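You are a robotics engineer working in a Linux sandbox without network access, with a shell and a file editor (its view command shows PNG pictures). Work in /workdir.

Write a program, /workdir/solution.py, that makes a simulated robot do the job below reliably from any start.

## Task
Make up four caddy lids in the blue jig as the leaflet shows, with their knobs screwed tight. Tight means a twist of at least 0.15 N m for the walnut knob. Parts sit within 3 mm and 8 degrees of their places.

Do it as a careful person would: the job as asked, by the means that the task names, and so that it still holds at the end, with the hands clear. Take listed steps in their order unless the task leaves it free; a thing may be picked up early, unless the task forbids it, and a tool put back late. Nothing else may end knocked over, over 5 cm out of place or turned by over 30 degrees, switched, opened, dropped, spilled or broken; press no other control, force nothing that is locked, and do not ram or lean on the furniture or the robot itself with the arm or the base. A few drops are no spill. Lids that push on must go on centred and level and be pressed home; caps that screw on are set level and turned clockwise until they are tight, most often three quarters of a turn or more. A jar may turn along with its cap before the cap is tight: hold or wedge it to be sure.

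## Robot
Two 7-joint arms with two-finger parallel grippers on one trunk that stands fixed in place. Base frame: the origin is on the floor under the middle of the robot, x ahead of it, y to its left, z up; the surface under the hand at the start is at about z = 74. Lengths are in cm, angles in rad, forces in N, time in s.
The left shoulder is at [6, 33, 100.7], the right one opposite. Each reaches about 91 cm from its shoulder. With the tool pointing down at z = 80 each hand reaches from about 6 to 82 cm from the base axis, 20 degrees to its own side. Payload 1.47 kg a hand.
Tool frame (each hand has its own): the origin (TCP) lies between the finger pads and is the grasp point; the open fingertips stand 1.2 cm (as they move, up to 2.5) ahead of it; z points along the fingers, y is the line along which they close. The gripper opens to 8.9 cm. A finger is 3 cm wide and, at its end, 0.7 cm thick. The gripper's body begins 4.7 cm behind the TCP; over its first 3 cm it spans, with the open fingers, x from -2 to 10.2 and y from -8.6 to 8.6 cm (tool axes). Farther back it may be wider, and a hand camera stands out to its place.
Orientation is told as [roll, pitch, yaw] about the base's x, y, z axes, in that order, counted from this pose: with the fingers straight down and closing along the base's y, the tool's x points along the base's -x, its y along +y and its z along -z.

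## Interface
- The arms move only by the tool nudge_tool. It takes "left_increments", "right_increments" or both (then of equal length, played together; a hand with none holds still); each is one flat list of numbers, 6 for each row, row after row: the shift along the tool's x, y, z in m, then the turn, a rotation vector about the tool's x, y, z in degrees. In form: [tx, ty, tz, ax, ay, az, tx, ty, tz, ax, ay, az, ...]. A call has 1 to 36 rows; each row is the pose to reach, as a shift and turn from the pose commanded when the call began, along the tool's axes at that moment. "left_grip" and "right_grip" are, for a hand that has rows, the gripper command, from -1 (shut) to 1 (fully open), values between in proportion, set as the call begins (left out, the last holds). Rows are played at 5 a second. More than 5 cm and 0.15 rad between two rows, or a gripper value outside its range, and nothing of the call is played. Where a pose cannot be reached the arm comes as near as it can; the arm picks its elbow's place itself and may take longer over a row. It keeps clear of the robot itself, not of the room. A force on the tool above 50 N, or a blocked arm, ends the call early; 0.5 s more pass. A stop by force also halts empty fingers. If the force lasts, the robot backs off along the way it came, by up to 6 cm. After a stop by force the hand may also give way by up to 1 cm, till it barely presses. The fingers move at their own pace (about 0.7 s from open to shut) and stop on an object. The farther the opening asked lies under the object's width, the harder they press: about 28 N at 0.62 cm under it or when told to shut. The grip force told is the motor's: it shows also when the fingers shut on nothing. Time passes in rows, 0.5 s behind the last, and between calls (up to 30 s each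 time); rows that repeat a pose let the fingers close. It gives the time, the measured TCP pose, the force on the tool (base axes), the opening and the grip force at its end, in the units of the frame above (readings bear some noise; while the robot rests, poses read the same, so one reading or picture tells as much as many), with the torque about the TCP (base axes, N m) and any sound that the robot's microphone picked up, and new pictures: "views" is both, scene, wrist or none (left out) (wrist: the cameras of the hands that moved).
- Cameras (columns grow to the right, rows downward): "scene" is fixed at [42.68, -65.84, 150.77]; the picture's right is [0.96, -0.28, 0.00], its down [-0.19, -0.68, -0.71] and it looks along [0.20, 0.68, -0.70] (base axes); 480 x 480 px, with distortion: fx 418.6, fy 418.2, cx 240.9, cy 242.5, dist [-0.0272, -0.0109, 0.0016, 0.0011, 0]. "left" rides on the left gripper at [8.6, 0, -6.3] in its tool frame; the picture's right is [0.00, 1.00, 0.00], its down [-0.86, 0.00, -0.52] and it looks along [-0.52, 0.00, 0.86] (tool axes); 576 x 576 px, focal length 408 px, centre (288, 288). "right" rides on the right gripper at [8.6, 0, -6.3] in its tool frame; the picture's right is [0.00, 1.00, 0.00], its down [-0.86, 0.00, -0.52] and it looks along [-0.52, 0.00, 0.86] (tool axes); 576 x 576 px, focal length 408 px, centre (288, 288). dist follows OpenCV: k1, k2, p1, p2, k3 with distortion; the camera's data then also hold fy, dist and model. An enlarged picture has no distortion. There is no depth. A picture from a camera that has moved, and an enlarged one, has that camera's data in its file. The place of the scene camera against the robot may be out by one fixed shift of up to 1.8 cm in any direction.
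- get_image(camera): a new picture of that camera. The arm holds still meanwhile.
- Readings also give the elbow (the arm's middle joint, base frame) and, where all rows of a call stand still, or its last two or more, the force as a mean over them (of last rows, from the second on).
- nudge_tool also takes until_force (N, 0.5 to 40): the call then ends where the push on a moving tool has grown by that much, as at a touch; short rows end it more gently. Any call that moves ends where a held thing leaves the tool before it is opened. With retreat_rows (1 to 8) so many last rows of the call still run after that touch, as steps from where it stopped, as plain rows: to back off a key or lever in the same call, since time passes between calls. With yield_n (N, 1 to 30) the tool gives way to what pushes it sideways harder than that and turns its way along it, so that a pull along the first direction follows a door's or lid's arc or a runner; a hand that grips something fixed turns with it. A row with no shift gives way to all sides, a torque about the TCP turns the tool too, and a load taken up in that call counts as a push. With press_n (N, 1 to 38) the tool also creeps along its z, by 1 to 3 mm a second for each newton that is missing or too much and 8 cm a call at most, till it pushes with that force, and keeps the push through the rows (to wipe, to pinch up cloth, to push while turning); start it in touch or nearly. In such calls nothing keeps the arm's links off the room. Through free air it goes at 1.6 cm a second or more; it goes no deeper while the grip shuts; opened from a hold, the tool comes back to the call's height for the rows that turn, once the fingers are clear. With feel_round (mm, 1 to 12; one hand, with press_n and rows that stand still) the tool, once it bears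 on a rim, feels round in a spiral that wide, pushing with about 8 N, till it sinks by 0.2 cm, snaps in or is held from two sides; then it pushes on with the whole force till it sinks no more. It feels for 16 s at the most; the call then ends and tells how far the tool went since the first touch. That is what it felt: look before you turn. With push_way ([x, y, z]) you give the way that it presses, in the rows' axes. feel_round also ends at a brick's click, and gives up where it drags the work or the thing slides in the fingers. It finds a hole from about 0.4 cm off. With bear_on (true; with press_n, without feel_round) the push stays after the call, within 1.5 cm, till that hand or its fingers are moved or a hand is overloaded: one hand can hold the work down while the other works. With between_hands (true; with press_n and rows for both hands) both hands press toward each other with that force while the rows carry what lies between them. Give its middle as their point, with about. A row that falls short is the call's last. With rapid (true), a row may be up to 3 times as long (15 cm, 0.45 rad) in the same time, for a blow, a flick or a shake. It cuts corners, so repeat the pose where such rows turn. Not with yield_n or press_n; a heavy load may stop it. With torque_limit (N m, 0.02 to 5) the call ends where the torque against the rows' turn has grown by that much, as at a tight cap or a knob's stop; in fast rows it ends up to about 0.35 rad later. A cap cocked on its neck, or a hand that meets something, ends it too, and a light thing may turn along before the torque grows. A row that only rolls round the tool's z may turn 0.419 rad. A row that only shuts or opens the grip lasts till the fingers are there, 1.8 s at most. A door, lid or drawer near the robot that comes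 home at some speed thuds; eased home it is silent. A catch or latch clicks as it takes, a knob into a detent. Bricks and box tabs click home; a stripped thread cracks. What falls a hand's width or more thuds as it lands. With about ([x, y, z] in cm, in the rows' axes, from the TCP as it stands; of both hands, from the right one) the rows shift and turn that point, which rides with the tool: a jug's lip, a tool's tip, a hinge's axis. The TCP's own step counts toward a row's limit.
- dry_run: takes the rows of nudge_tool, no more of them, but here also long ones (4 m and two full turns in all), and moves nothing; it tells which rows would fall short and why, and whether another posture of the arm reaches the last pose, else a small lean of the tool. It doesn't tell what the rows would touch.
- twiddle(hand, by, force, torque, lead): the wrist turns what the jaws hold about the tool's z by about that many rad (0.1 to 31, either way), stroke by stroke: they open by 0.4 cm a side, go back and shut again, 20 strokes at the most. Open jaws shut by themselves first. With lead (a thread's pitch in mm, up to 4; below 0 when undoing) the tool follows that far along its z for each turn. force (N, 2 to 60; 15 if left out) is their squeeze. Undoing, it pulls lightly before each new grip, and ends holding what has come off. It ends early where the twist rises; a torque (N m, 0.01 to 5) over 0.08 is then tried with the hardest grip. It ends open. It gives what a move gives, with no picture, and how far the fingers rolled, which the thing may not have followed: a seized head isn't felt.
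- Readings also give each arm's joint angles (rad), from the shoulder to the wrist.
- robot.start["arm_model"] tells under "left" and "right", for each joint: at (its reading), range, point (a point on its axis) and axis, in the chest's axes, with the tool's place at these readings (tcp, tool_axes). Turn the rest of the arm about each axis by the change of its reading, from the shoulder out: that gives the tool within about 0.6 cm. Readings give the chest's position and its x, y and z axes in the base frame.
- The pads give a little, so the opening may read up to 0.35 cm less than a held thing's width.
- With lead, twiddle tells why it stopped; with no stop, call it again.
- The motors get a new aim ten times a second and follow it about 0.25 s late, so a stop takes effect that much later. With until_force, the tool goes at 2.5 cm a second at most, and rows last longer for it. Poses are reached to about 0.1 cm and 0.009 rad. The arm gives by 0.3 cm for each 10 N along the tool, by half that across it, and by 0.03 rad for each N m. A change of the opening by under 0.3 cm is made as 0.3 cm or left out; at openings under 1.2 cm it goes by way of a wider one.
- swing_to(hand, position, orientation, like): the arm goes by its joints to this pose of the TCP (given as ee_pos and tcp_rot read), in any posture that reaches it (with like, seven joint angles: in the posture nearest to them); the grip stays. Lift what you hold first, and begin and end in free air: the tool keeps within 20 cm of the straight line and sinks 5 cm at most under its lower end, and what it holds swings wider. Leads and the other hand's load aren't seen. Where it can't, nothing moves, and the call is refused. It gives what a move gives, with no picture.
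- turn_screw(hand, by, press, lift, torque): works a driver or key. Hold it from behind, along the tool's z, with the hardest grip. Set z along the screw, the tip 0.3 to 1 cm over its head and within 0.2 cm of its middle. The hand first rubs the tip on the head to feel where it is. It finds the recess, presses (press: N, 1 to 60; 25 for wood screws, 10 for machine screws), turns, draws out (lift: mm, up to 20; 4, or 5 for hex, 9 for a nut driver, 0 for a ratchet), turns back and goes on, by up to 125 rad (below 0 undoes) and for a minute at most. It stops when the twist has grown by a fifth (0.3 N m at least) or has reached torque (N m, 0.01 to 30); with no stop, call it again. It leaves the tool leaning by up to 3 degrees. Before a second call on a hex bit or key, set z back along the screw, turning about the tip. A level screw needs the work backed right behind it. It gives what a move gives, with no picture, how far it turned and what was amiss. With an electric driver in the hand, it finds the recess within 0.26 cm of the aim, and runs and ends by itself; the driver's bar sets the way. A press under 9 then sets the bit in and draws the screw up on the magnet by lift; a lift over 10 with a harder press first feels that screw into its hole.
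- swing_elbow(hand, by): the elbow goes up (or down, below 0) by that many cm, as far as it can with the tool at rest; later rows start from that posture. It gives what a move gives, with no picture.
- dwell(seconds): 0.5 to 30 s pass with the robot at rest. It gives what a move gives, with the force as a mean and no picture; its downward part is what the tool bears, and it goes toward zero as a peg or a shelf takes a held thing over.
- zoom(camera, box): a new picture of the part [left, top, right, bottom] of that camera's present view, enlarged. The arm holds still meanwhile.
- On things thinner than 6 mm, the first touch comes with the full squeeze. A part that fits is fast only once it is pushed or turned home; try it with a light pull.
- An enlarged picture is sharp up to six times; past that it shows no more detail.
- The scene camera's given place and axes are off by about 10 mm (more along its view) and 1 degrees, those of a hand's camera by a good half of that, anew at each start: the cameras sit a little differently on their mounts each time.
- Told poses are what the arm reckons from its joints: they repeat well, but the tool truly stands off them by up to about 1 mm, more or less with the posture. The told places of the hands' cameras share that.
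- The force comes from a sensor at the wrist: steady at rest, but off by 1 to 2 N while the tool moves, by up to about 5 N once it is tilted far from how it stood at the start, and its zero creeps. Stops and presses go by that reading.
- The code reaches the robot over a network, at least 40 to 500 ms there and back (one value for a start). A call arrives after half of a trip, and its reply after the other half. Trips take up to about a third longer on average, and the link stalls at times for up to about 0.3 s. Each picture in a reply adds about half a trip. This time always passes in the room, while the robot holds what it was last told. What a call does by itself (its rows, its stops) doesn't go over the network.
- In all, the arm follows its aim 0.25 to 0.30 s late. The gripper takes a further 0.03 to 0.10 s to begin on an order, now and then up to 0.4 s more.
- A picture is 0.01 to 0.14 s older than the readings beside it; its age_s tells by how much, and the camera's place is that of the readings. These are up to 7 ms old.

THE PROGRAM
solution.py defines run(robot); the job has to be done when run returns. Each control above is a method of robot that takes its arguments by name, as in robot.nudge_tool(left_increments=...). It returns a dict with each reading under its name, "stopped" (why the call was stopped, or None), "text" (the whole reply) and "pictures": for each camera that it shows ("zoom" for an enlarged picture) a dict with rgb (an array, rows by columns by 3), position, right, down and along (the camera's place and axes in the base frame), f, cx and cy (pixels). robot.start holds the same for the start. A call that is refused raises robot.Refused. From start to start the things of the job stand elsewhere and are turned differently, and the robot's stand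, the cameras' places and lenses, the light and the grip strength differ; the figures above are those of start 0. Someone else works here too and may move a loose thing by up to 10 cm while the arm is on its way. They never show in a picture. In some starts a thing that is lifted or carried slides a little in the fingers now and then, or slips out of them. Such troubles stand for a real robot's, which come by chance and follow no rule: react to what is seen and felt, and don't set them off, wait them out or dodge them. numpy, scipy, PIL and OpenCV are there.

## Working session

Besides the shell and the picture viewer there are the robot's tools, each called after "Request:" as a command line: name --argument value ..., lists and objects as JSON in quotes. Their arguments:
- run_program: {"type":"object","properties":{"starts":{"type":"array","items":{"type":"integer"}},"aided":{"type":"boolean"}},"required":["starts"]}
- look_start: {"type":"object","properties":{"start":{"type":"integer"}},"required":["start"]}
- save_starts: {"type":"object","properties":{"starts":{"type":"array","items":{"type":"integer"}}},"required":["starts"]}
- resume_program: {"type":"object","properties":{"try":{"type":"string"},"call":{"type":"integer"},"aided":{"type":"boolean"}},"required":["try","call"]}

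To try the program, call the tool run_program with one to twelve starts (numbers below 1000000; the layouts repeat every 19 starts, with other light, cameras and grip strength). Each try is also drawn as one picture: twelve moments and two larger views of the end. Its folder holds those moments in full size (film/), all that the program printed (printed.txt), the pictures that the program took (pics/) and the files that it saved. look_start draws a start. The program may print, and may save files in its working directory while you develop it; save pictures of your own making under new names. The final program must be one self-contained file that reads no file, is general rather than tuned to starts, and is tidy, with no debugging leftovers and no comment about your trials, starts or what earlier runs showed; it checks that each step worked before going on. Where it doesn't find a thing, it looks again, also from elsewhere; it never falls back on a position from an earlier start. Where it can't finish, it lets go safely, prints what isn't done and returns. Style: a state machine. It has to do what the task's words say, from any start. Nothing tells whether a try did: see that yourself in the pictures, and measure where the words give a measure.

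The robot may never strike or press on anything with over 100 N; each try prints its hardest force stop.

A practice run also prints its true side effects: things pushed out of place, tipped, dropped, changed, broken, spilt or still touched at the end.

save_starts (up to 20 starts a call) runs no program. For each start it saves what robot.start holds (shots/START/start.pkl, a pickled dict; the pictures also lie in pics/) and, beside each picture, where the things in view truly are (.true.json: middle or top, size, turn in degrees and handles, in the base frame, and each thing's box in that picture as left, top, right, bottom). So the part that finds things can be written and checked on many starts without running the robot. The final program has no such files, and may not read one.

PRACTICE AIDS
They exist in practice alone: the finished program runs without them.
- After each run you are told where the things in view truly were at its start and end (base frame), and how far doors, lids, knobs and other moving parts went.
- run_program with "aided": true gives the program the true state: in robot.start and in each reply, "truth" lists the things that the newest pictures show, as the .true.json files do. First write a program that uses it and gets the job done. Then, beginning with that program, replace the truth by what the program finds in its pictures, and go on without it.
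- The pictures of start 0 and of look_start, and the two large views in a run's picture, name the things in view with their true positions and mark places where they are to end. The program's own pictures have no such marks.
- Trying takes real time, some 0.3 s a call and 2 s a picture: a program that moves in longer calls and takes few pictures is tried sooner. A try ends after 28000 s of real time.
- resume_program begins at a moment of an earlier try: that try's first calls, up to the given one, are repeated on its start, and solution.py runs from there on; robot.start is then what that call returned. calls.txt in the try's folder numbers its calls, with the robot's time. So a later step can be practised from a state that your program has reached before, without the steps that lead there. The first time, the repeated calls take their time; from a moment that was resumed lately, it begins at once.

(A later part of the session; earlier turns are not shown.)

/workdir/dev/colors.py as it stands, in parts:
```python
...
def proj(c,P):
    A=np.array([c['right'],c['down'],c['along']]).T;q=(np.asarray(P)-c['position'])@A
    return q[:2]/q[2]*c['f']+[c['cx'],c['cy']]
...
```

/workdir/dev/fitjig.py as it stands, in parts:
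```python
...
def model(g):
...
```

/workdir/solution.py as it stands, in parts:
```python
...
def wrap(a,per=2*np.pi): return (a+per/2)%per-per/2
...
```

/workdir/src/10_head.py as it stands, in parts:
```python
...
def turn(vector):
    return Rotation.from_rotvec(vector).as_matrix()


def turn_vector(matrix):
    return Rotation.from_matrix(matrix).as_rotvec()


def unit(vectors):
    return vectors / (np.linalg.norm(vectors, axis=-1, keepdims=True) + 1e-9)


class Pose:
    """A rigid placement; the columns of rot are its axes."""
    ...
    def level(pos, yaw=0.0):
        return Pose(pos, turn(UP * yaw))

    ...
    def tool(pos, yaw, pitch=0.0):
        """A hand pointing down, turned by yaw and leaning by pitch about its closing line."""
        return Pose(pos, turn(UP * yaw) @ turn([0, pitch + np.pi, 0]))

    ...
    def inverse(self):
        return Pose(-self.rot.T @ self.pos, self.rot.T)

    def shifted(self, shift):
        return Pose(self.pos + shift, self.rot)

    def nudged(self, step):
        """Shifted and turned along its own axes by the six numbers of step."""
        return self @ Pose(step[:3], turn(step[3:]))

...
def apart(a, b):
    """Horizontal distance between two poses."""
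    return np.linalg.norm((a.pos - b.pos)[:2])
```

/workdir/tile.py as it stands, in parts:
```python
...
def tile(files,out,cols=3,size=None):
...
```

View /workdir/tmp/a.png

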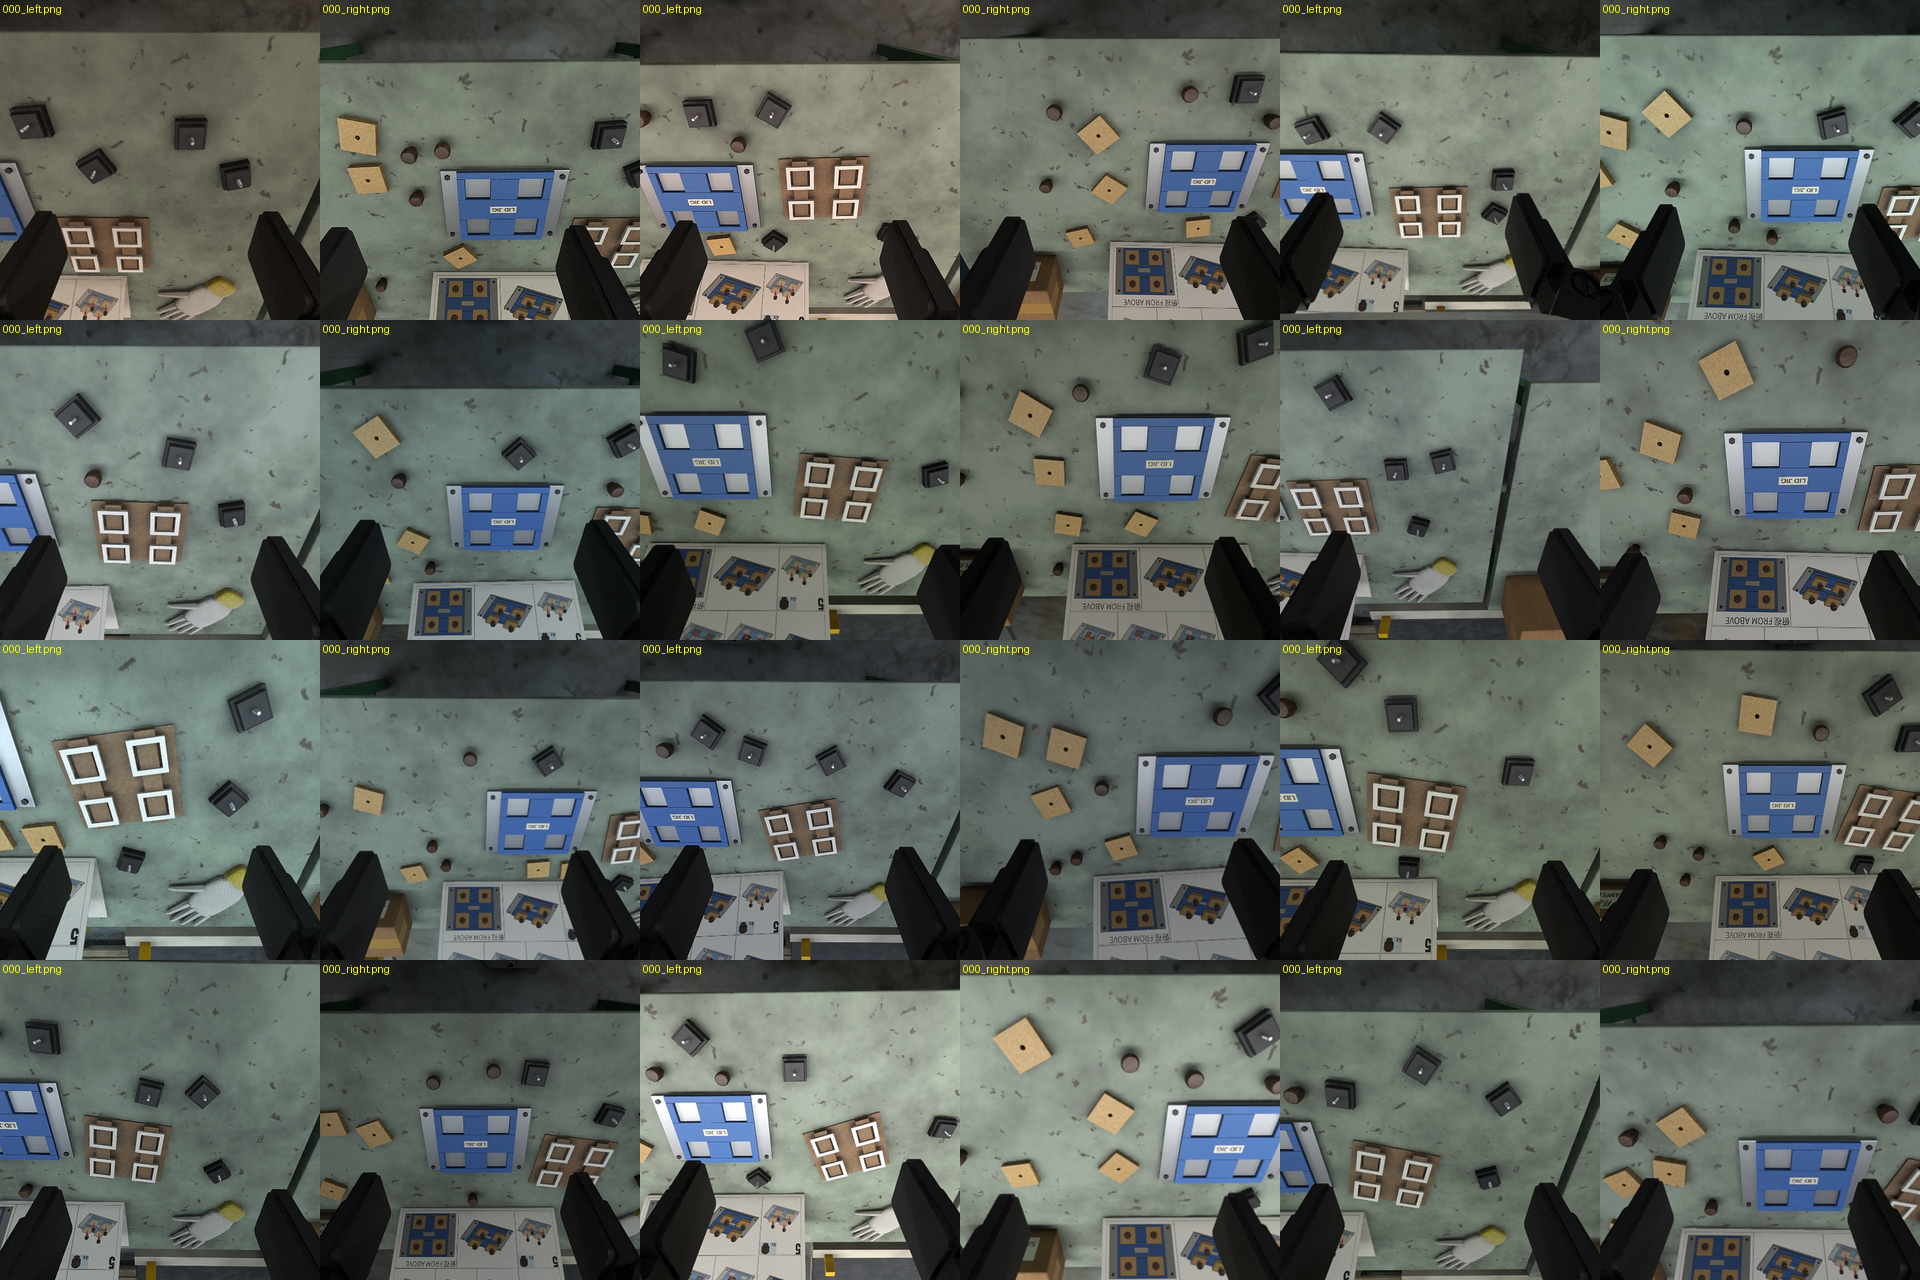

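```bash
cd /workdir; cat > src/20_shapes.py <<'E'

# ---------------------------------------------------------------- shapes

def polygon(sides, half, z):
    """Corners, anticlockwise, of a square of that half width or of a circle of that radius."""
    angles = (np.arange(sides) + 0.5) * 2 * np.pi / sides
    radius = half * np.sqrt(2) if sides == 4 else half
    return np.column_stack([radius * np.cos(angles), radius * np.sin(angles), np.full(sides, z)])


def edge_samples(start, end, face_a, face_b, sharp, spacing=0.6):
    """Rows of point, direction, the normals of the two faces, and whether a crease shows."""
    count = max(1, round(np.linalg.norm(end - start) / spacing))
    return [np.r_[start + (end - start) * (k + 0.5) / count, unit(end - start), face_a, face_b, sharp]
            for k in range(count)]


class Solid:
    """A convex stack of rings, each given as (half width, height)."""

    def __init__(self, sides, *rings):
        self.rings = np.array([polygon(sides, *ring) for ring in rings])
        following = np.roll(self.rings, -1, axis=1)
        walls = unit(np.cross(following[:-1] - self.rings[:-1], self.rings[1:] - self.rings[:-1]))
        faces = np.concatenate([np.tile(-UP, (1, sides, 1)), walls, np.tile(UP, (1, sides, 1))])
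        self.normals = faces.reshape(-1, 3)
        self.offsets = (faces * np.concatenate([self.rings[:1], self.rings])).sum(2).ravel()
        self.samples = []
        for i, k in product(range(len(rings)), range(sides)):
            top = i == len(rings) - 1
            self.samples += edge_samples(self.rings[i, k], following[i, k], faces[i, k], faces[i + 1, k],
                                         top or sides == 4)
            if not top and rings[i + 1][1] - rings[i][1] > 0.3:
                self.samples += edge_samples(self.rings[i, k], self.rings[i + 1, k], walls[i, k - 1],
                                             walls[i, k], False, spacing=0.35)

    def hides(self, points, eye):
        gap = self.offsets - points @ self.normals.T
        rate = (eye - points) @ self.normals.T
        crossing = gap / np.where(np.abs(rate) < 1e-9, 1e-9, rate)
        enters = np.where(rate < 0, crossing, 0).max(1)
        leaves = np.where(rate >= 0, crossing, 1).min(1)
        return leaves - enters > 0.002


class Shape:
    """The edges of a thing in its own frame, whose origin is the middle of its underside."""
    signed = False

    def __init__(self, *solids, holes=()):
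        self.solids = solids
        samples = [row for solid in solids for row in solid.samples]
        for rim in holes:
            for start, end in zip(rim, np.roll(rim, -1, axis=0)):
                samples += edge_samples(start, end, UP, UP, True)
        self.samples = np.array(samples)
        self.corners = np.concatenate([solid.rings.reshape(-1, 3) for solid in solids])

    def edges(self, eye):
        """Points and directions of the edges that show from eye."""
        points = self.samples[:, :3]
        first = ((eye - points) * self.samples[:, 6:9]).sum(1) > 0
        second = ((eye - points) * self.samples[:, 9:12]).sum(1) > 0
        shows = (first ^ second) | (first & (self.samples[:, 12] > 0))
        for solid in self.solids:
            shows[shows] = ~solid.hides(points[shows], eye)
        return points[shows], self.samples[shows, 3:6]


class JigShape:
    """The outlines of the jig's blue body; its origin is at the height of the pockets' floor."""
    signed = True
    FLOOR, DEPTH, CHAMFER = 0.8, 0.7, 0.12
    BODY, PLATE, LABEL, POCKET = (9.0, 8.53), (9.0, 11.5), (0.81, 2.51), (2.265, 2.265)
    POCKETS = np.array([(x, y, 0.0) for x, y in product((4.8, -4.8), (4.8, -4.8))])

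    def __init__(self):
        rows = self.outline((0, 0, 0), self.BODY, 1, 15) + self.outline((0, 0, 0), self.LABEL, -1, 7)
        self.on_body = np.arange(len(rows) + 112) < 60
        self.on_label = ~self.on_body & (np.arange(len(rows) + 112) < len(rows))
        for centre in self.POCKETS:
            rows += self.outline(centre, self.POCKET, -1, 7)
        self.points, self.outward = np.array(rows).transpose(1, 0, 2)

    @staticmethod
    def outline(centre, halves, sign, count):
        rows = []
        for axis, side, share in product((0, 1), (1, -1), np.linspace(-0.75, 0.75, count)):
            normal, along = np.eye(3)[axis] * side, np.eye(3)[1 - axis]
            rows.append((centre + normal * halves[axis] + along * halves[1 - axis] * share, normal * sign))
        return rows

    def edges(self, eye):
        """Where the blue ends as seen from eye; the blue lies to the left of each direction."""
        faces_eye = ((eye - self.points) * self.outward).sum(1) > 0
        heights = np.where(self.on_label, self.DEPTH + 0.03, np.where(faces_eye, 0, self.DEPTH - self.CHAMFER))
        shows = ~(self.on_body & faces_eye & (self.outward[:, 0] != 0))
        return (self.points + np.outer(heights, UP))[shows], np.cross(UP, self.outward)[shows]

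    def pattern(self, yaw, cell):
        """A top view, 1 on the blue and 0 elsewhere, with NaN outside the jig's surroundings."""
        steps = np.arange(-round(15 / cell), round(15 / cell) + 1) * cell
        x, y = np.meshgrid(steps, steps, indexing="ij")
        local = np.abs(np.dstack([x, y]) @ turn(UP * yaw)[:2, :2])
        blue = (local < self.BODY).all(2) & ~(local < self.LABEL).all(2)
        blue &= ~(np.abs(local - self.POCKETS[0, :2]) < self.POCKET).all(2)
        return np.where((local < np.add(self.BODY, 1.5)).all(2), blue, np.nan)


JIG = JigShape()


@dataclass(frozen=True, eq=False)
class Kind:
    name: str
    shape: Shape
    width: float        # across the faces that are gripped
    body: float         # height of the part without its stud
    rest: float         # height of its underside over the table where it is laid out
    seat: float         # height of its underside over the pocket's floor when it is put in
    lead_in: float      # how far over its seat it may first touch
    grip_height: float  # the pads' aim, over its underside
    tip_height: float   # the fingertips' lowest point, over its underside
    square: bool = True


CORE = Kind("core", Shape(Solid(4, (2.2, 0.08), (2.2, 1.38)), Solid(4, (1.8, 1.38), (1.8, 2.1), (1.66, 2.29)),
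                          Solid(8, (0.3, 2.29), (0.3, 3.58), (0.21, 3.7))),
            width=4.4, body=2.3, rest=0.0, seat=0.0, lead_in=0.7, grip_height=1.15, tip_height=0.78)
SEAL = Kind("seal", Shape(Solid(4, (2.55, 0), (2.55, 0.5)), holes=[polygon(4, 1.845, 0.5)]),
            width=5.1, body=0.5, rest=1.5, seat=1.4, lead_in=0.9, grip_height=0.25, tip_height=-0.35)
TOP = Kind("top", Shape(Solid(4, (2.8, 0), (2.8, 1.2)), holes=[polygon(12, 0.4, 1.2)]),
           width=5.6, body=1.2, rest=0.0, seat=1.9, lead_in=1.8, grip_height=0.7, tip_height=0.25)
KNOB = Kind("knob", Shape(Solid(24, (0.87, 0), (0.87, 0.4)),
                          Solid(24, (0.87, 0.4), (1.3, 0.85), (1.3, 2.2), (1.03, 2.6))),
            width=2.6, body=2.6, rest=0.0, seat=3.63, lead_in=0.2, grip_height=1.5, tip_height=0.5,
            square=False)
KINDS = (CORE, SEAL, TOP, KNOB)

E
cat > src/30_view.py <<'E'

# ---------------------------------------------------------------- pictures

class Grid:
    """Cells on a level plane in front of the robot; rows run along x and columns along y."""

    def __init__(self, cell):
        self.cell = cell
        self.corner = np.array([12.0, -85.0])
        self.x, self.y = np.meshgrid(np.arange(12, 115, cell), np.arange(-85, 85, cell), indexing="ij")

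    def place(self, index):
        return self.corner + np.asarray(index) * self.cell

    def read(self, image, points):
        index = np.rint((points[..., :2] - self.corner) / self.cell).astype(int)
        return image[np.clip(index[..., 0], 0, image.shape[0] - 1), np.clip(index[..., 1], 0, image.shape[1] - 1)]

    def disc(self, radius):
        steps = np.arange(-round(radius / self.cell), round(radius / self.cell) + 1) * self.cell
        return (np.hypot(*np.meshgrid(steps, steps)) <= radius).astype(np.uint8)


GRID = Grid(0.3)


class View:
    """A picture with its camera. mount corrects the camera's told place; bench is the table's colour."""
    DIRECTIONS = 8

    def __init__(self, picture, mount=np.zeros(6), bench=None):
        self.rgb = picture["rgb"].astype(np.float32)
        self.focal = picture["f"]
        self.centre = np.array([picture["cx"], picture["cy"]]) - 0.5
        self.told = Pose(picture["position"], np.column_stack([picture[k] for k in ("right", "down", "along")]))
        self.camera = self.told.nudged(mount)
        self.bench = bench
        self.clear = np.zeros(self.rgb.shape[:2], np.uint8)
        self.clear[3:-3, 3:-3] = 1
        self.strengths = {}

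    def project(self, points, camera=None):
        local = (camera or self.camera).inverse() @ points
        return local[..., :2] / np.maximum(local[..., 2:], 0.5) * self.focal + self.centre

    def index(self, pixels):
        pixels = np.clip(np.rint(pixels), 0, np.array(self.clear.shape[::-1]) - 1).astype(int)
        return pixels[..., 1], pixels[..., 0]

    def shows(self, points):
        return self.clear[self.index(self.project(points))] > 0

    def pixels_per_cm(self, point):
        return self.focal / max((self.camera.inverse() @ point)[2], 1.0)

    def outline(self, points):
        """A mask of the convex hull of these points."""
        hull = cv2.convexHull(np.rint(np.clip(self.project(points), -5000, 5000)).astype(np.int32))
        return cv2.fillConvexPoly(np.zeros_like(self.clear), hull, 1)

    def blank(self, points):
        """Leaves out of all searches what lies behind the hull of these points."""
        self.clear[self.outline(points) > 0] = 0
        self.strengths.clear()

    def from_above(self, image, z):
        """The image laid out on GRID at height z, and which cells the picture shows."""
        pixels = self.project(np.dstack([GRID.x, GRID.y, np.full_like(GRID.x, z)]))
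        return image[self.index(pixels)], self.clear[self.index(pixels)] > 0

    @cached_property
    def smooth(self):
        return cv2.GaussianBlur(self.rgb, (0, 0), 0.9)

    @cached_property
    def tones(self):
        """Redness, blueness and lightness of each pixel, as logarithms."""
        red, green, blue = cv2.split(np.log(cv2.GaussianBlur(self.rgb, (0, 0), 1.3) + 8))
        return np.dstack([red - green, blue - green, green])

    @cached_property
    def colours(self):
        """Masks of the colours of the things, told apart by how they differ from the table."""
        red, blue, light = cv2.split(self.tones - self.bench)
        table = (np.abs(red) < 0.045) & (np.abs(blue) < 0.06) & (light > -1.3)
        if table.mean() > 0.05:
            light = light - np.median(light[table])
        return {"table": table,
                "core": (light < -0.3) & (blue > 0.035) & (np.abs(red - 0.07) < 0.065) & (blue - red < 0.13),
                "seal": (light > 0.2) & (np.abs(red - 0.06) < 0.08) & (np.abs(blue - 0.06) < 0.08),
                "top": (red > 0.12) & (red - blue > 0.28) & (light > -0.12),
                "knob": (red > 0.115) & (blue > -0.11) & (light < -0.2),
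                "jig": blue - red > 0.35}

    def strength(self, slack):
        """For each direction, how plain an edge across it lies within slack pixels: 0 to 1."""
        if slack not in self.strengths:
            if slack == 0:
                log = np.log(self.smooth + 12)
                gx, gy = (cv2.Sobel(log, cv2.CV_32F, *order) / 8 for order in ((1, 0), (0, 1)))
                xx, xy, yy = (gx * gx).mean(2), (gx * gy).mean(2), (gy * gy).mean(2)
                angles = np.arange(self.DIRECTIONS, dtype=np.float32) * np.pi / self.DIRECTIONS
                rates = np.array([np.sqrt(np.abs(c * c * xx + 2 * c * s * xy + s * s * yy))
                                  for c, s in zip(np.cos(angles), np.sin(angles))])
                excess = np.maximum(rates - np.roll(rates, self.DIRECTIONS // 2, axis=0) - 0.005, 0)
                self.strengths[0] = excess / (excess + 0.04) * self.clear
            else:
                disc = cv2.getStructuringElement(cv2.MORPH_ELLIPSE, (2 * slack + 1,) * 2)
                self.strengths[slack] = np.array([cv2.dilate(layer, disc) for layer in self.strength(0)])
        return self.strengths[slack]

    def model_edges(self, shape, pose):
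        """The shape's edge points in its own frame, their pixels, and the edges' normals in the picture."""
        points, directions = shape.edges(pose.inverse() @ self.camera.pos)
        pixels = self.project(pose @ points)
        along = unit(self.project(pose @ (points + 0.05 * directions)) - pixels)
        return points, pixels, along[:, ::-1] * (-1, 1)

    def search(self, shape, poses, shifts, slack):
        """The pose, among all poses with all shifts, whose edges the picture bears out best."""
        strength = self.strength(int(np.clip(round(slack * self.pixels_per_cm(poses[0].pos)), 1, 6)))
        best, best_score = poses[0], -1.0
        for pose in poses:
            points, _, normals = self.model_edges(shape, pose)
            layers = np.rint(np.arctan2(normals[:, 1], normals[:, 0]) / np.pi * self.DIRECTIONS).astype(int)
            rows, columns = self.index(self.project((pose @ points)[None] + shifts[:, None]))
            scores = strength[layers % self.DIRECTIONS, rows, columns].sum(1)
            scores = scores / (0.7 * self.clear[rows, columns].sum(1) + 0.3 * len(points))
            if scores.max() > best_score:
                best, best_score = pose.shifted(shifts[scores.argmax()]), scores.max()
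        return best

    def find_edges(self, shape, pose, reach):
        """The picture's edges within reach pixels of the shape's, and how many were looked for."""
        points, pixels, normals = self.model_edges(shape, pose)
        seen = self.clear[self.index(pixels)] > 0
        points, pixels, normals = points[seen], pixels[seen], normals[seen]
        if not seen.any():
            return points, pixels, normals, 0
        steps = np.arange(-reach - 1, reach + 1.1, 0.5)
        profiles = 0
        for aside in (-1.5, 0, 1.5):
            line = (pixels + aside * normals[:, ::-1] * (-1, 1))[:, None] + steps[:, None] * normals[:, None]
            profiles = profiles + cv2.remap(self.smooth, line.astype(np.float32), None, cv2.INTER_CUBIC) / 3
        slopes = np.gradient(profiles, 0.5, axis=1)
        slopes = slopes[..., 0] if shape.signed else np.sqrt((slopes ** 2).mean(2))
        contrast = slopes / (profiles.mean(2) + 12)
        peaks = (slopes[:, 1:-1] >= slopes[:, :-2]) & (slopes[:, 1:-1] > slopes[:, 2:])
        merit = peaks * (slopes if shape.signed else np.sqrt(contrast))[:, 1:-1]
        at = (merit * np.exp(-0.5 * (steps[1:-1] / reach) ** 2)).argmax(1) + 1
        each = np.arange(len(at))
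        before, peak, after = (slopes[each, at + k] for k in (-1, 0, 1))
        offsets = steps[at] + 0.25 * np.clip((after - before) / (2 * peak - before - after + 1e-6), -1, 1)
        found = peaks[each, at - 1] & (contrast[each, at] > 0.025) & (peak > 1.2)
        return points[found], (pixels + offsets[:, None] * normals)[found], normals[found], len(points)

    def fit(self, shape, pose, spread, reaches=(4, 2.5, 2)):
        """Draws the pose to the picture's edges; spread is how far each of its six numbers may stray.

        Returns the pose and the share of the shape's edges that the picture bears out.
        """
        step = np.zeros(6)
        for reach in reaches:
            points, pixels, normals, sought = self.find_edges(shape, pose.nudged(step), reach)
            if len(points) < 12:
                return pose, 0.0

            def misses(trial):
                return ((self.project(pose.nudged(trial) @ points) - pixels) * normals).sum(1)

            for _ in range(4):
                miss = misses(step)
                slope = np.column_stack([misses(step + d) - miss for d in np.eye(6) * 1e-4]) / 1e-4
                weighted = slope.T / (1 + (miss / (0.3 * reach)) ** 2)
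                stiffness = 1 / np.square(spread)
                step = step - np.linalg.solve(weighted @ slope + np.diag(stiffness),
                                              weighted @ miss + stiffness * step)
        return pose.nudged(step), (np.abs(misses(step)) < 1.2).sum() / sought


def lattice(reach, step, axes=np.eye(3)[:2]):
    """Shifts that fill a square or cube along the given axes."""
    steps = np.arange(-round(reach / step), round(reach / step) + 1) * step
    return np.array(list(product(steps, repeat=len(axes)))) @ axes


def find_jig(view, yaws):
    """A rough pose of the jig from the blue in one picture, and how well the blue matches: 0 to 1."""
    z = TABLE + JIG.FLOOR
    blue, seen = view.from_above(view.tones[..., 1] - view.tones[..., 0] > 0.33, z + JIG.DEPTH)
    blue, other = (blue & seen).astype(np.float32), (~blue & seen).astype(np.float32)
    best = (None, 0.0)
    for yaw in yaws:
        pattern = JIG.pattern(yaw, GRID.cell)
        inside, outside = (np.float32(pattern == value) for value in (1, 0))
        match = (cv2.filter2D(blue - other, -1, inside / inside.sum(), borderType=cv2.BORDER_CONSTANT)
                 + cv2.filter2D(other - 2 * blue, -1, outside / outside.sum(), borderType=cv2.BORDER_CONSTANT)) / 2
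        if match.max() > best[1]:
            place = GRID.place(np.unravel_index(match.argmax(), match.shape))
            best = (Pose.level([*place, z], yaw), match.max())
    return best


def calibrate(views, jig):
    """The camera's true mount and the jig's pose from several views of the jig, and the median miss in pixels."""
    sightings = []
    for view in views:
        pose, match = find_jig(view, jig.yaw + np.radians([-5, -2.5, 0, 2.5, 5]))
        if match > 0.35 and apart(pose, jig) < 5:
            pose, support = view.fit(JIG, pose, (2, 2, 2, 0.03, 0.03, 0.1), reaches=(12, 8, 5, 3, 2))
            if support > 0.6:
                sightings.append((view, *view.find_edges(JIG, pose, 2)[:3]))
    if len(sightings) < 4:
        return np.zeros(6), jig, np.inf

    def placed(x):
        return Pose.level([x[6], x[7], TABLE + JIG.FLOOR + x[8]], x[9])

    def misses(x):
        each = [((view.project(placed(x) @ points, view.told.nudged(x[:6])) - pixels) * normals).sum(1)
                for view, points, pixels, normals in sightings]
        return np.concatenate(each + [x[:6] / (0.5, 0.5, 1, 0.01, 0.01, 0.01), [x[8] / 0.05]])

    result = least_squares(misses, np.r_[np.zeros(6), jig.pos[:2], 0, jig.yaw], loss="soft_l1", x_scale="jac")
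    return result.x[:6], placed(result.x), np.median(np.abs(result.fun))

E
cat > src/40_arm.py <<'E'

# ---------------------------------------------------------------- arms

OPEN = 8.9
SWING_LIMIT = np.radians(18)
LOOK = Pose([8.6, 0, -6.3], np.array([[0, 1, 0], [-0.856, 0, -0.517], [-0.517, 0, 0.856]]).T)


def fingertip(opening):
    """How far the fingertips stand ahead of the TCP."""
    return np.interp(opening, (0, 2.6, 4.4, 5.6, 7.0, OPEN), (2.46, 2.52, 2.4, 2.22, 1.92, 1.24))


class Arm:
    """One arm with its hand camera. It keeps track of the commanded pose, from which all rows count."""

    def __init__(self, robot, side):
        self.robot, self.side = robot, side
        self.sign = 1 if side == "left" else -1
        self.model = robot.start["arm_model"][side]
        joints = np.array(self.model["point"]) + robot.start["chest position"]
        self.shoulder = joints[1]
        self.span = np.linalg.norm(joints[3] - joints[1]) + np.linalg.norm(joints[4] - joints[3])
        self.reply = robot.start
        self.aim = self.pose
        wrist = self.pose.inverse() @ joints[4]
        self.wrist_back, self.wrist_aside = -wrist[2], np.linalg.norm(wrist[:2])
        self.mount, self.bench, self.jig = np.zeros(6), None, None

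    def read(self, name):
        return np.array(self.reply[f"{self.side}_{name}"])

    @property
    def pose(self):
        return Pose(self.read("ee_pos"),
                    Rotation.from_euler("xyz", self.read("tcp_rot")).as_matrix() @ turn([0, np.pi, 0]))

    @property
    def opening(self):
        return float(self.read("width"))

    def bearing(self, pos):
        return np.arctan2(*(pos - self.shoulder)[1::-1])

    def swing(self, pose):
        """How far the wrist is wound from its stop, at which the camera faces the shoulder: 0 to 2 pi."""
        return (self.sign * (pose.yaw - self.bearing(pose.pos))) % (2 * np.pi)

    def slack(self, pose):
        """How much of the arm's length is left over at this pose."""
        shoulder = pose.inverse() @ self.shoulder
        return self.span - np.hypot(np.linalg.norm(shoulder[:2]) - self.wrist_aside, shoulder[2] + self.wrist_back)

    def reaches(self, pose, slack=0.5):
        return self.slack(pose) > slack and abs(self.swing(pose) - np.pi) < np.pi - SWING_LIMIT

    def drawn_in(self, pose, slack=0.8):
        """The pose, brought as far toward the shoulder as it takes to reach it."""
        inward = unit((self.shoulder - pose.pos) * (1, 1, 0))
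        for _ in range(200):
            if self.slack(pose) > slack:
                break
            pose = pose.shifted(0.25 * inward)
        return pose

    def path(self, start, goal, step):
        """Poses along a straight line; the hand turns the way that stays clear of the wrist's stop."""
        spin = wrap(goal.yaw - start.yaw)
        if abs(spin) > 0.2 or apart(start, goal) > 5:
            wound = self.read("joint angles")[6] + np.pi
            wound += wrap(self.swing(start) - wound)
            spin = self.sign * (self.swing(goal) - wound) + self.bearing(goal.pos) - self.bearing(start.pos)
        lean = turn_vector((turn(UP * spin) @ start.rot).T @ goal.rot)
        count = int(np.ceil(max(1, np.linalg.norm(goal.pos - start.pos) / step,
                                np.hypot(spin, np.linalg.norm(lean)) / 0.13)))
        return [Pose(start.pos + (goal.pos - start.pos) * t, turn(UP * spin * t) @ start.rot @ turn(lean * t))
                for t in np.arange(1, count + 1) / count]

    def rows(self, poses):
        steps = [self.aim.inverse() @ pose for pose in poses]
        return {f"{self.side}_increments":
                [float(x) for step in steps for x in (*step.pos / 100, *np.degrees(turn_vector(step.rot)))]}

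    def play(self, poses, opening=None, **options):
        """Plays the poses as rows. Returns why the arm stopped early, or None."""
        if opening is not None:
            options[f"{self.side}_grip"] = float(np.clip(2 * opening / OPEN - 1, -1, 1))
        for first in range(0, len(poses), 36):
            rows = poses[first:first + 36]
            self.reply = self.robot.nudge_tool(**self.rows(rows), **options)
            miss = rows[-1].inverse() @ self.pose
            astray = np.linalg.norm(miss.pos) > 0.35 or miss.tilt > 0.03 or abs(miss.yaw) > 0.03
            if self.reply["stopped"] or astray:
                self.aim = self.pose
                return self.reply["stopped"] or "the arm fell short"
            self.aim = rows[-1].nudged(0.2 * np.r_[miss.pos, turn_vector(miss.rot)])
        return None

    def go(self, goal, step=4.0, **options):
        return self.play(self.path(self.aim, goal, step), **options)

    def grip(self, opening):
        return self.play([self.aim] * 2, opening)

    def easy_posture(self, pose):
        """Joint angles with the elbow up, roughly those of this pose."""
        offset = pose.pos + UP * self.wrist_back - self.shoulder
        out = np.linalg.norm(offset[:2]) - self.wrist_aside
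        bend = np.arccos(np.clip(np.hypot(out, offset[2]) / self.span, 0, 1))
        shoulder, elbow = np.arctan2(out, offset[2]) - bend - 0.25, 2 * bend + 0.4
        return [float(q) for q in (-self.sign * self.bearing(pose.pos), shoulder, 0, elbow, 0,
                                   np.pi - shoulder - elbow, self.swing(pose) - np.pi)]

    def swing_to(self, goal):
        rot = Rotation.from_matrix(goal.rot @ turn([0, np.pi, 0])).as_euler("xyz")
        self.reply = self.robot.swing_to(hand=self.side, position=goal.pos.tolist(), orientation=rot.tolist(),
                                         like=self.easy_posture(goal))
        self.aim = self.pose
        return self.reply["stopped"]

    def look(self):
        """A new picture, with the fingers blanked out."""
        view = View(self.robot.get_image(camera=self.side)["pictures"][self.side], self.mount, self.bench)
        tip, inner = fingertip(self.opening), self.opening / 2
        finger = np.array([(x * half, inner + y, z) for x in (1, -1) for half, y, z in (
            (1.2, -0.05, tip + 0.1), (1.2, 0.9, tip + 0.1), (1.6, -0.05, tip - 1.0), (1.6, 1.6, tip - 1.0),
            (1.6, -0.05, -4.0), (2.2, 5.0, -3.0))])
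        for side in (1, -1):
            view.blank(self.pose @ (finger * (1, side, 1)))
        return view

E
cat > dev/mk.sh <<'E'
#!/bin/bash
# usage: mk.sh extra.py   -> solution.py = library + extra
cd /workdir; cat src/[1-4]*.py "$@" > solution.py
E
chmod +x dev/mk.sh; cat src/[1-4]*.py > dev/lib.py; cd dev; cat > t_jig.py <<'E'
from lib import *
import pickle,time
for i in range(19):
    s=pickle.load(open(f'../shots/{i}/start.pkl','rb'));o=[];t=time.time()
    for c in ['scene','left','right']:
        p,m=find_jig(View(s['pictures'][c]),np.radians(np.arange(-90,90,6)))
        o.append('%s %.1f %.1f %3.0f %.2f'%(c[0],*p.pos[:2],np.degrees(p.yaw),m) if p else '-')
    print(i,' | '.join(o),round(time.time()-t,1))
E
OMP_NUM_THREADS=1 python3 t_jig.py
```

```text
0 s 65.7 2.0  -0 0.72 | l 67.2 6.2 -90 0.15 | r 68.7 5.3  -0 0.81 1.9
1 s 63.6 0.8  -0 0.85 | l 63.9 0.8  -0 0.84 | r 63.0 1.4  -0 0.88 1.8
2 s 62.4 -3.4  -0 0.84 | l 61.2 -4.3  -0 0.48 | r 62.4 -4.0  -0 0.78 1.8
3 s 62.4 1.4  -0 0.62 | l 63.0 0.8  -0 0.24 | r 62.1 1.1  -0 0.84 1.8
4 s 56.1 3.5  -0 0.81 | l 58.8 5.9  -0 0.28 | r 58.5 6.5  -0 0.82 1.9
5 s 47.4 -4.9  -0 0.78 | l 47.7 -4.6  -0 0.72 | r 48.0 -4.6  -0 0.88 1.8
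6 s 59.4 -0.4  -0 0.70 | l 85.2 2.3 -12 0.11 | r 58.5 1.1  -0 0.82 1.8
7 s 60.9 -10.3  -0 0.70 | l 67.8 -4.0 -18 0.09 | r 62.4 -10.0  -0 0.81 1.7
8 s 61.8 -11.5 -42 0.17 | l 57.6 1.4  -0 0.78 | r 57.0 1.7  -0 0.86 1.8
9 s 52.8 -10.0  -0 0.86 | l 53.4 -8.5  -0 0.48 | r 53.1 -8.8  -0 0.91 1.8
10 s 62.1 0.5  -0 0.83 | l 63.3 0.5  -0 0.67 | r 62.7 1.7  -0 0.87 1.7
11 s 58.2 -17.2  -0 0.76 | l 58.2 -13.9  -0 0.48 | r 57.9 -14.2  -0 0.87 1.7
12 s 59.7 -11.8  -0 0.81 | l 57.0 -13.0  -0 0.83 | r 58.5 -13.9  -0 0.81 1.7
13 s 61.8 -0.1  -0 0.88 | l 35.4 24.5 -90 0.08 | r 62.1 -4.0  -0 0.75 1.7
14 s 52.5 -11.8  -0 0.77 | l 52.5 -7.9  -0 0.47 | r 52.8 -9.1  -0 0.86 1.7
15 s 60.6 2.0  -0 0.83 | l 63.0 0.8 -90 0.19 | r 63.3 0.8  -0 0.87 1.7
16 s 67.8 7.4  -0 0.27 | l 68.7 5.3  -0 0.26 | r 67.8 6.5  -0 0.86 1.7
17 s 61.2 -3.4  -0 0.63 | l 89.7 4.7 -12 0.11 | r 63.3 1.7  -0 0.89 1.7
18 s 57.3 -11.2  -0 0.82 | l 58.5 -9.4  -0 0.48 | r 58.2 -8.5  -0 0.82 1.8
```

```bash
cd /workdir; cat > dev/collect.py <<'E'
import pickle,time
def run(robot):
    arms=[Arm(robot,s) for s in('left','right')]
    jig,m=max((find_jig(View(p),np.radians(np.arange(-90,90,6))) for p in robot.start['pictures'].values()),key=lambda x:x[1])
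    out={'truth':robot.start.get('truth')}
    def park(a):
        p=np.array([36,a.sign*50,100.]);r=a.go(Pose.tool(p,a.bearing(p)+a.sign*0.7))
        print('park',a.side,r,a.read('joint angles').round(1))
    park(arms[0])
    for a in arms[::-1]:
        V=[]
        for sw,pitch,d in [(35,-.3,28),(35,0,22),(110,0,25),(180,.35,26),(250,0,25)]:
            R=Pose.tool((0,0,0),a.bearing(jig.pos)+a.sign*np.radians(sw),pitch)
            cam=R@LOOK
            g=a.drawn_in(R.shifted(jig.pos-d*cam.rot[:,2]-cam.pos))
            r=a.go(g);V.append(a.look())
            if r: print('   ',a.side,sw,r,(a.pose.pos-g.pos).round(2),a.read('joint angles').round(1))
        t=time.time();a.mount,a.jig,miss=calibrate(V,jig);jig=a.jig
        print(a.side,a.mount[:3].round(2),np.degrees(a.mount[3:]).round(2),a.jig.pos.round(2),round(a.jig.yaw,3),round(miss,2),round(time.time()-t,1))
        S=[]
        for dx,dy in [(-14,10),(-12,32)]:
            p=np.array([jig.pos[0]+dx,jig.pos[1]+a.sign*dy,108])
            yaw=a.sign*max(0,a.sign*a.bearing(p)+.4)
            g=a.drawn_in(Pose.tool(p,yaw,.15));r=a.go(g);S.append(a.look())
            if r: print('   ',a.side,'survey',r,(a.pose.pos-g.pos).round(2),a.read('joint angles').round(1))
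        out[a.side]=dict(mount=a.mount,jig=(a.jig.pos,a.jig.yaw),views=[dict(rgb=v.rgb.astype(np.uint8),f=v.focal,cx=288,cy=288,position=v.told.pos,right=v.told.rot[:,0],down=v.told.rot[:,1],along=v.told.rot[:,2],clear=v.clear) for v in V+S])
        park(a)
    a.grip(0);a.grip(0);print('grip',a.read('grip_force'));a=arms[1];a.grip(0);a.grip(0);print('grip',a.read('grip_force'))
    pickle.dump(out,open('data.pkl','wb'))
E
dev/mk.sh dev/collect.py
```

```text
(no output)
```

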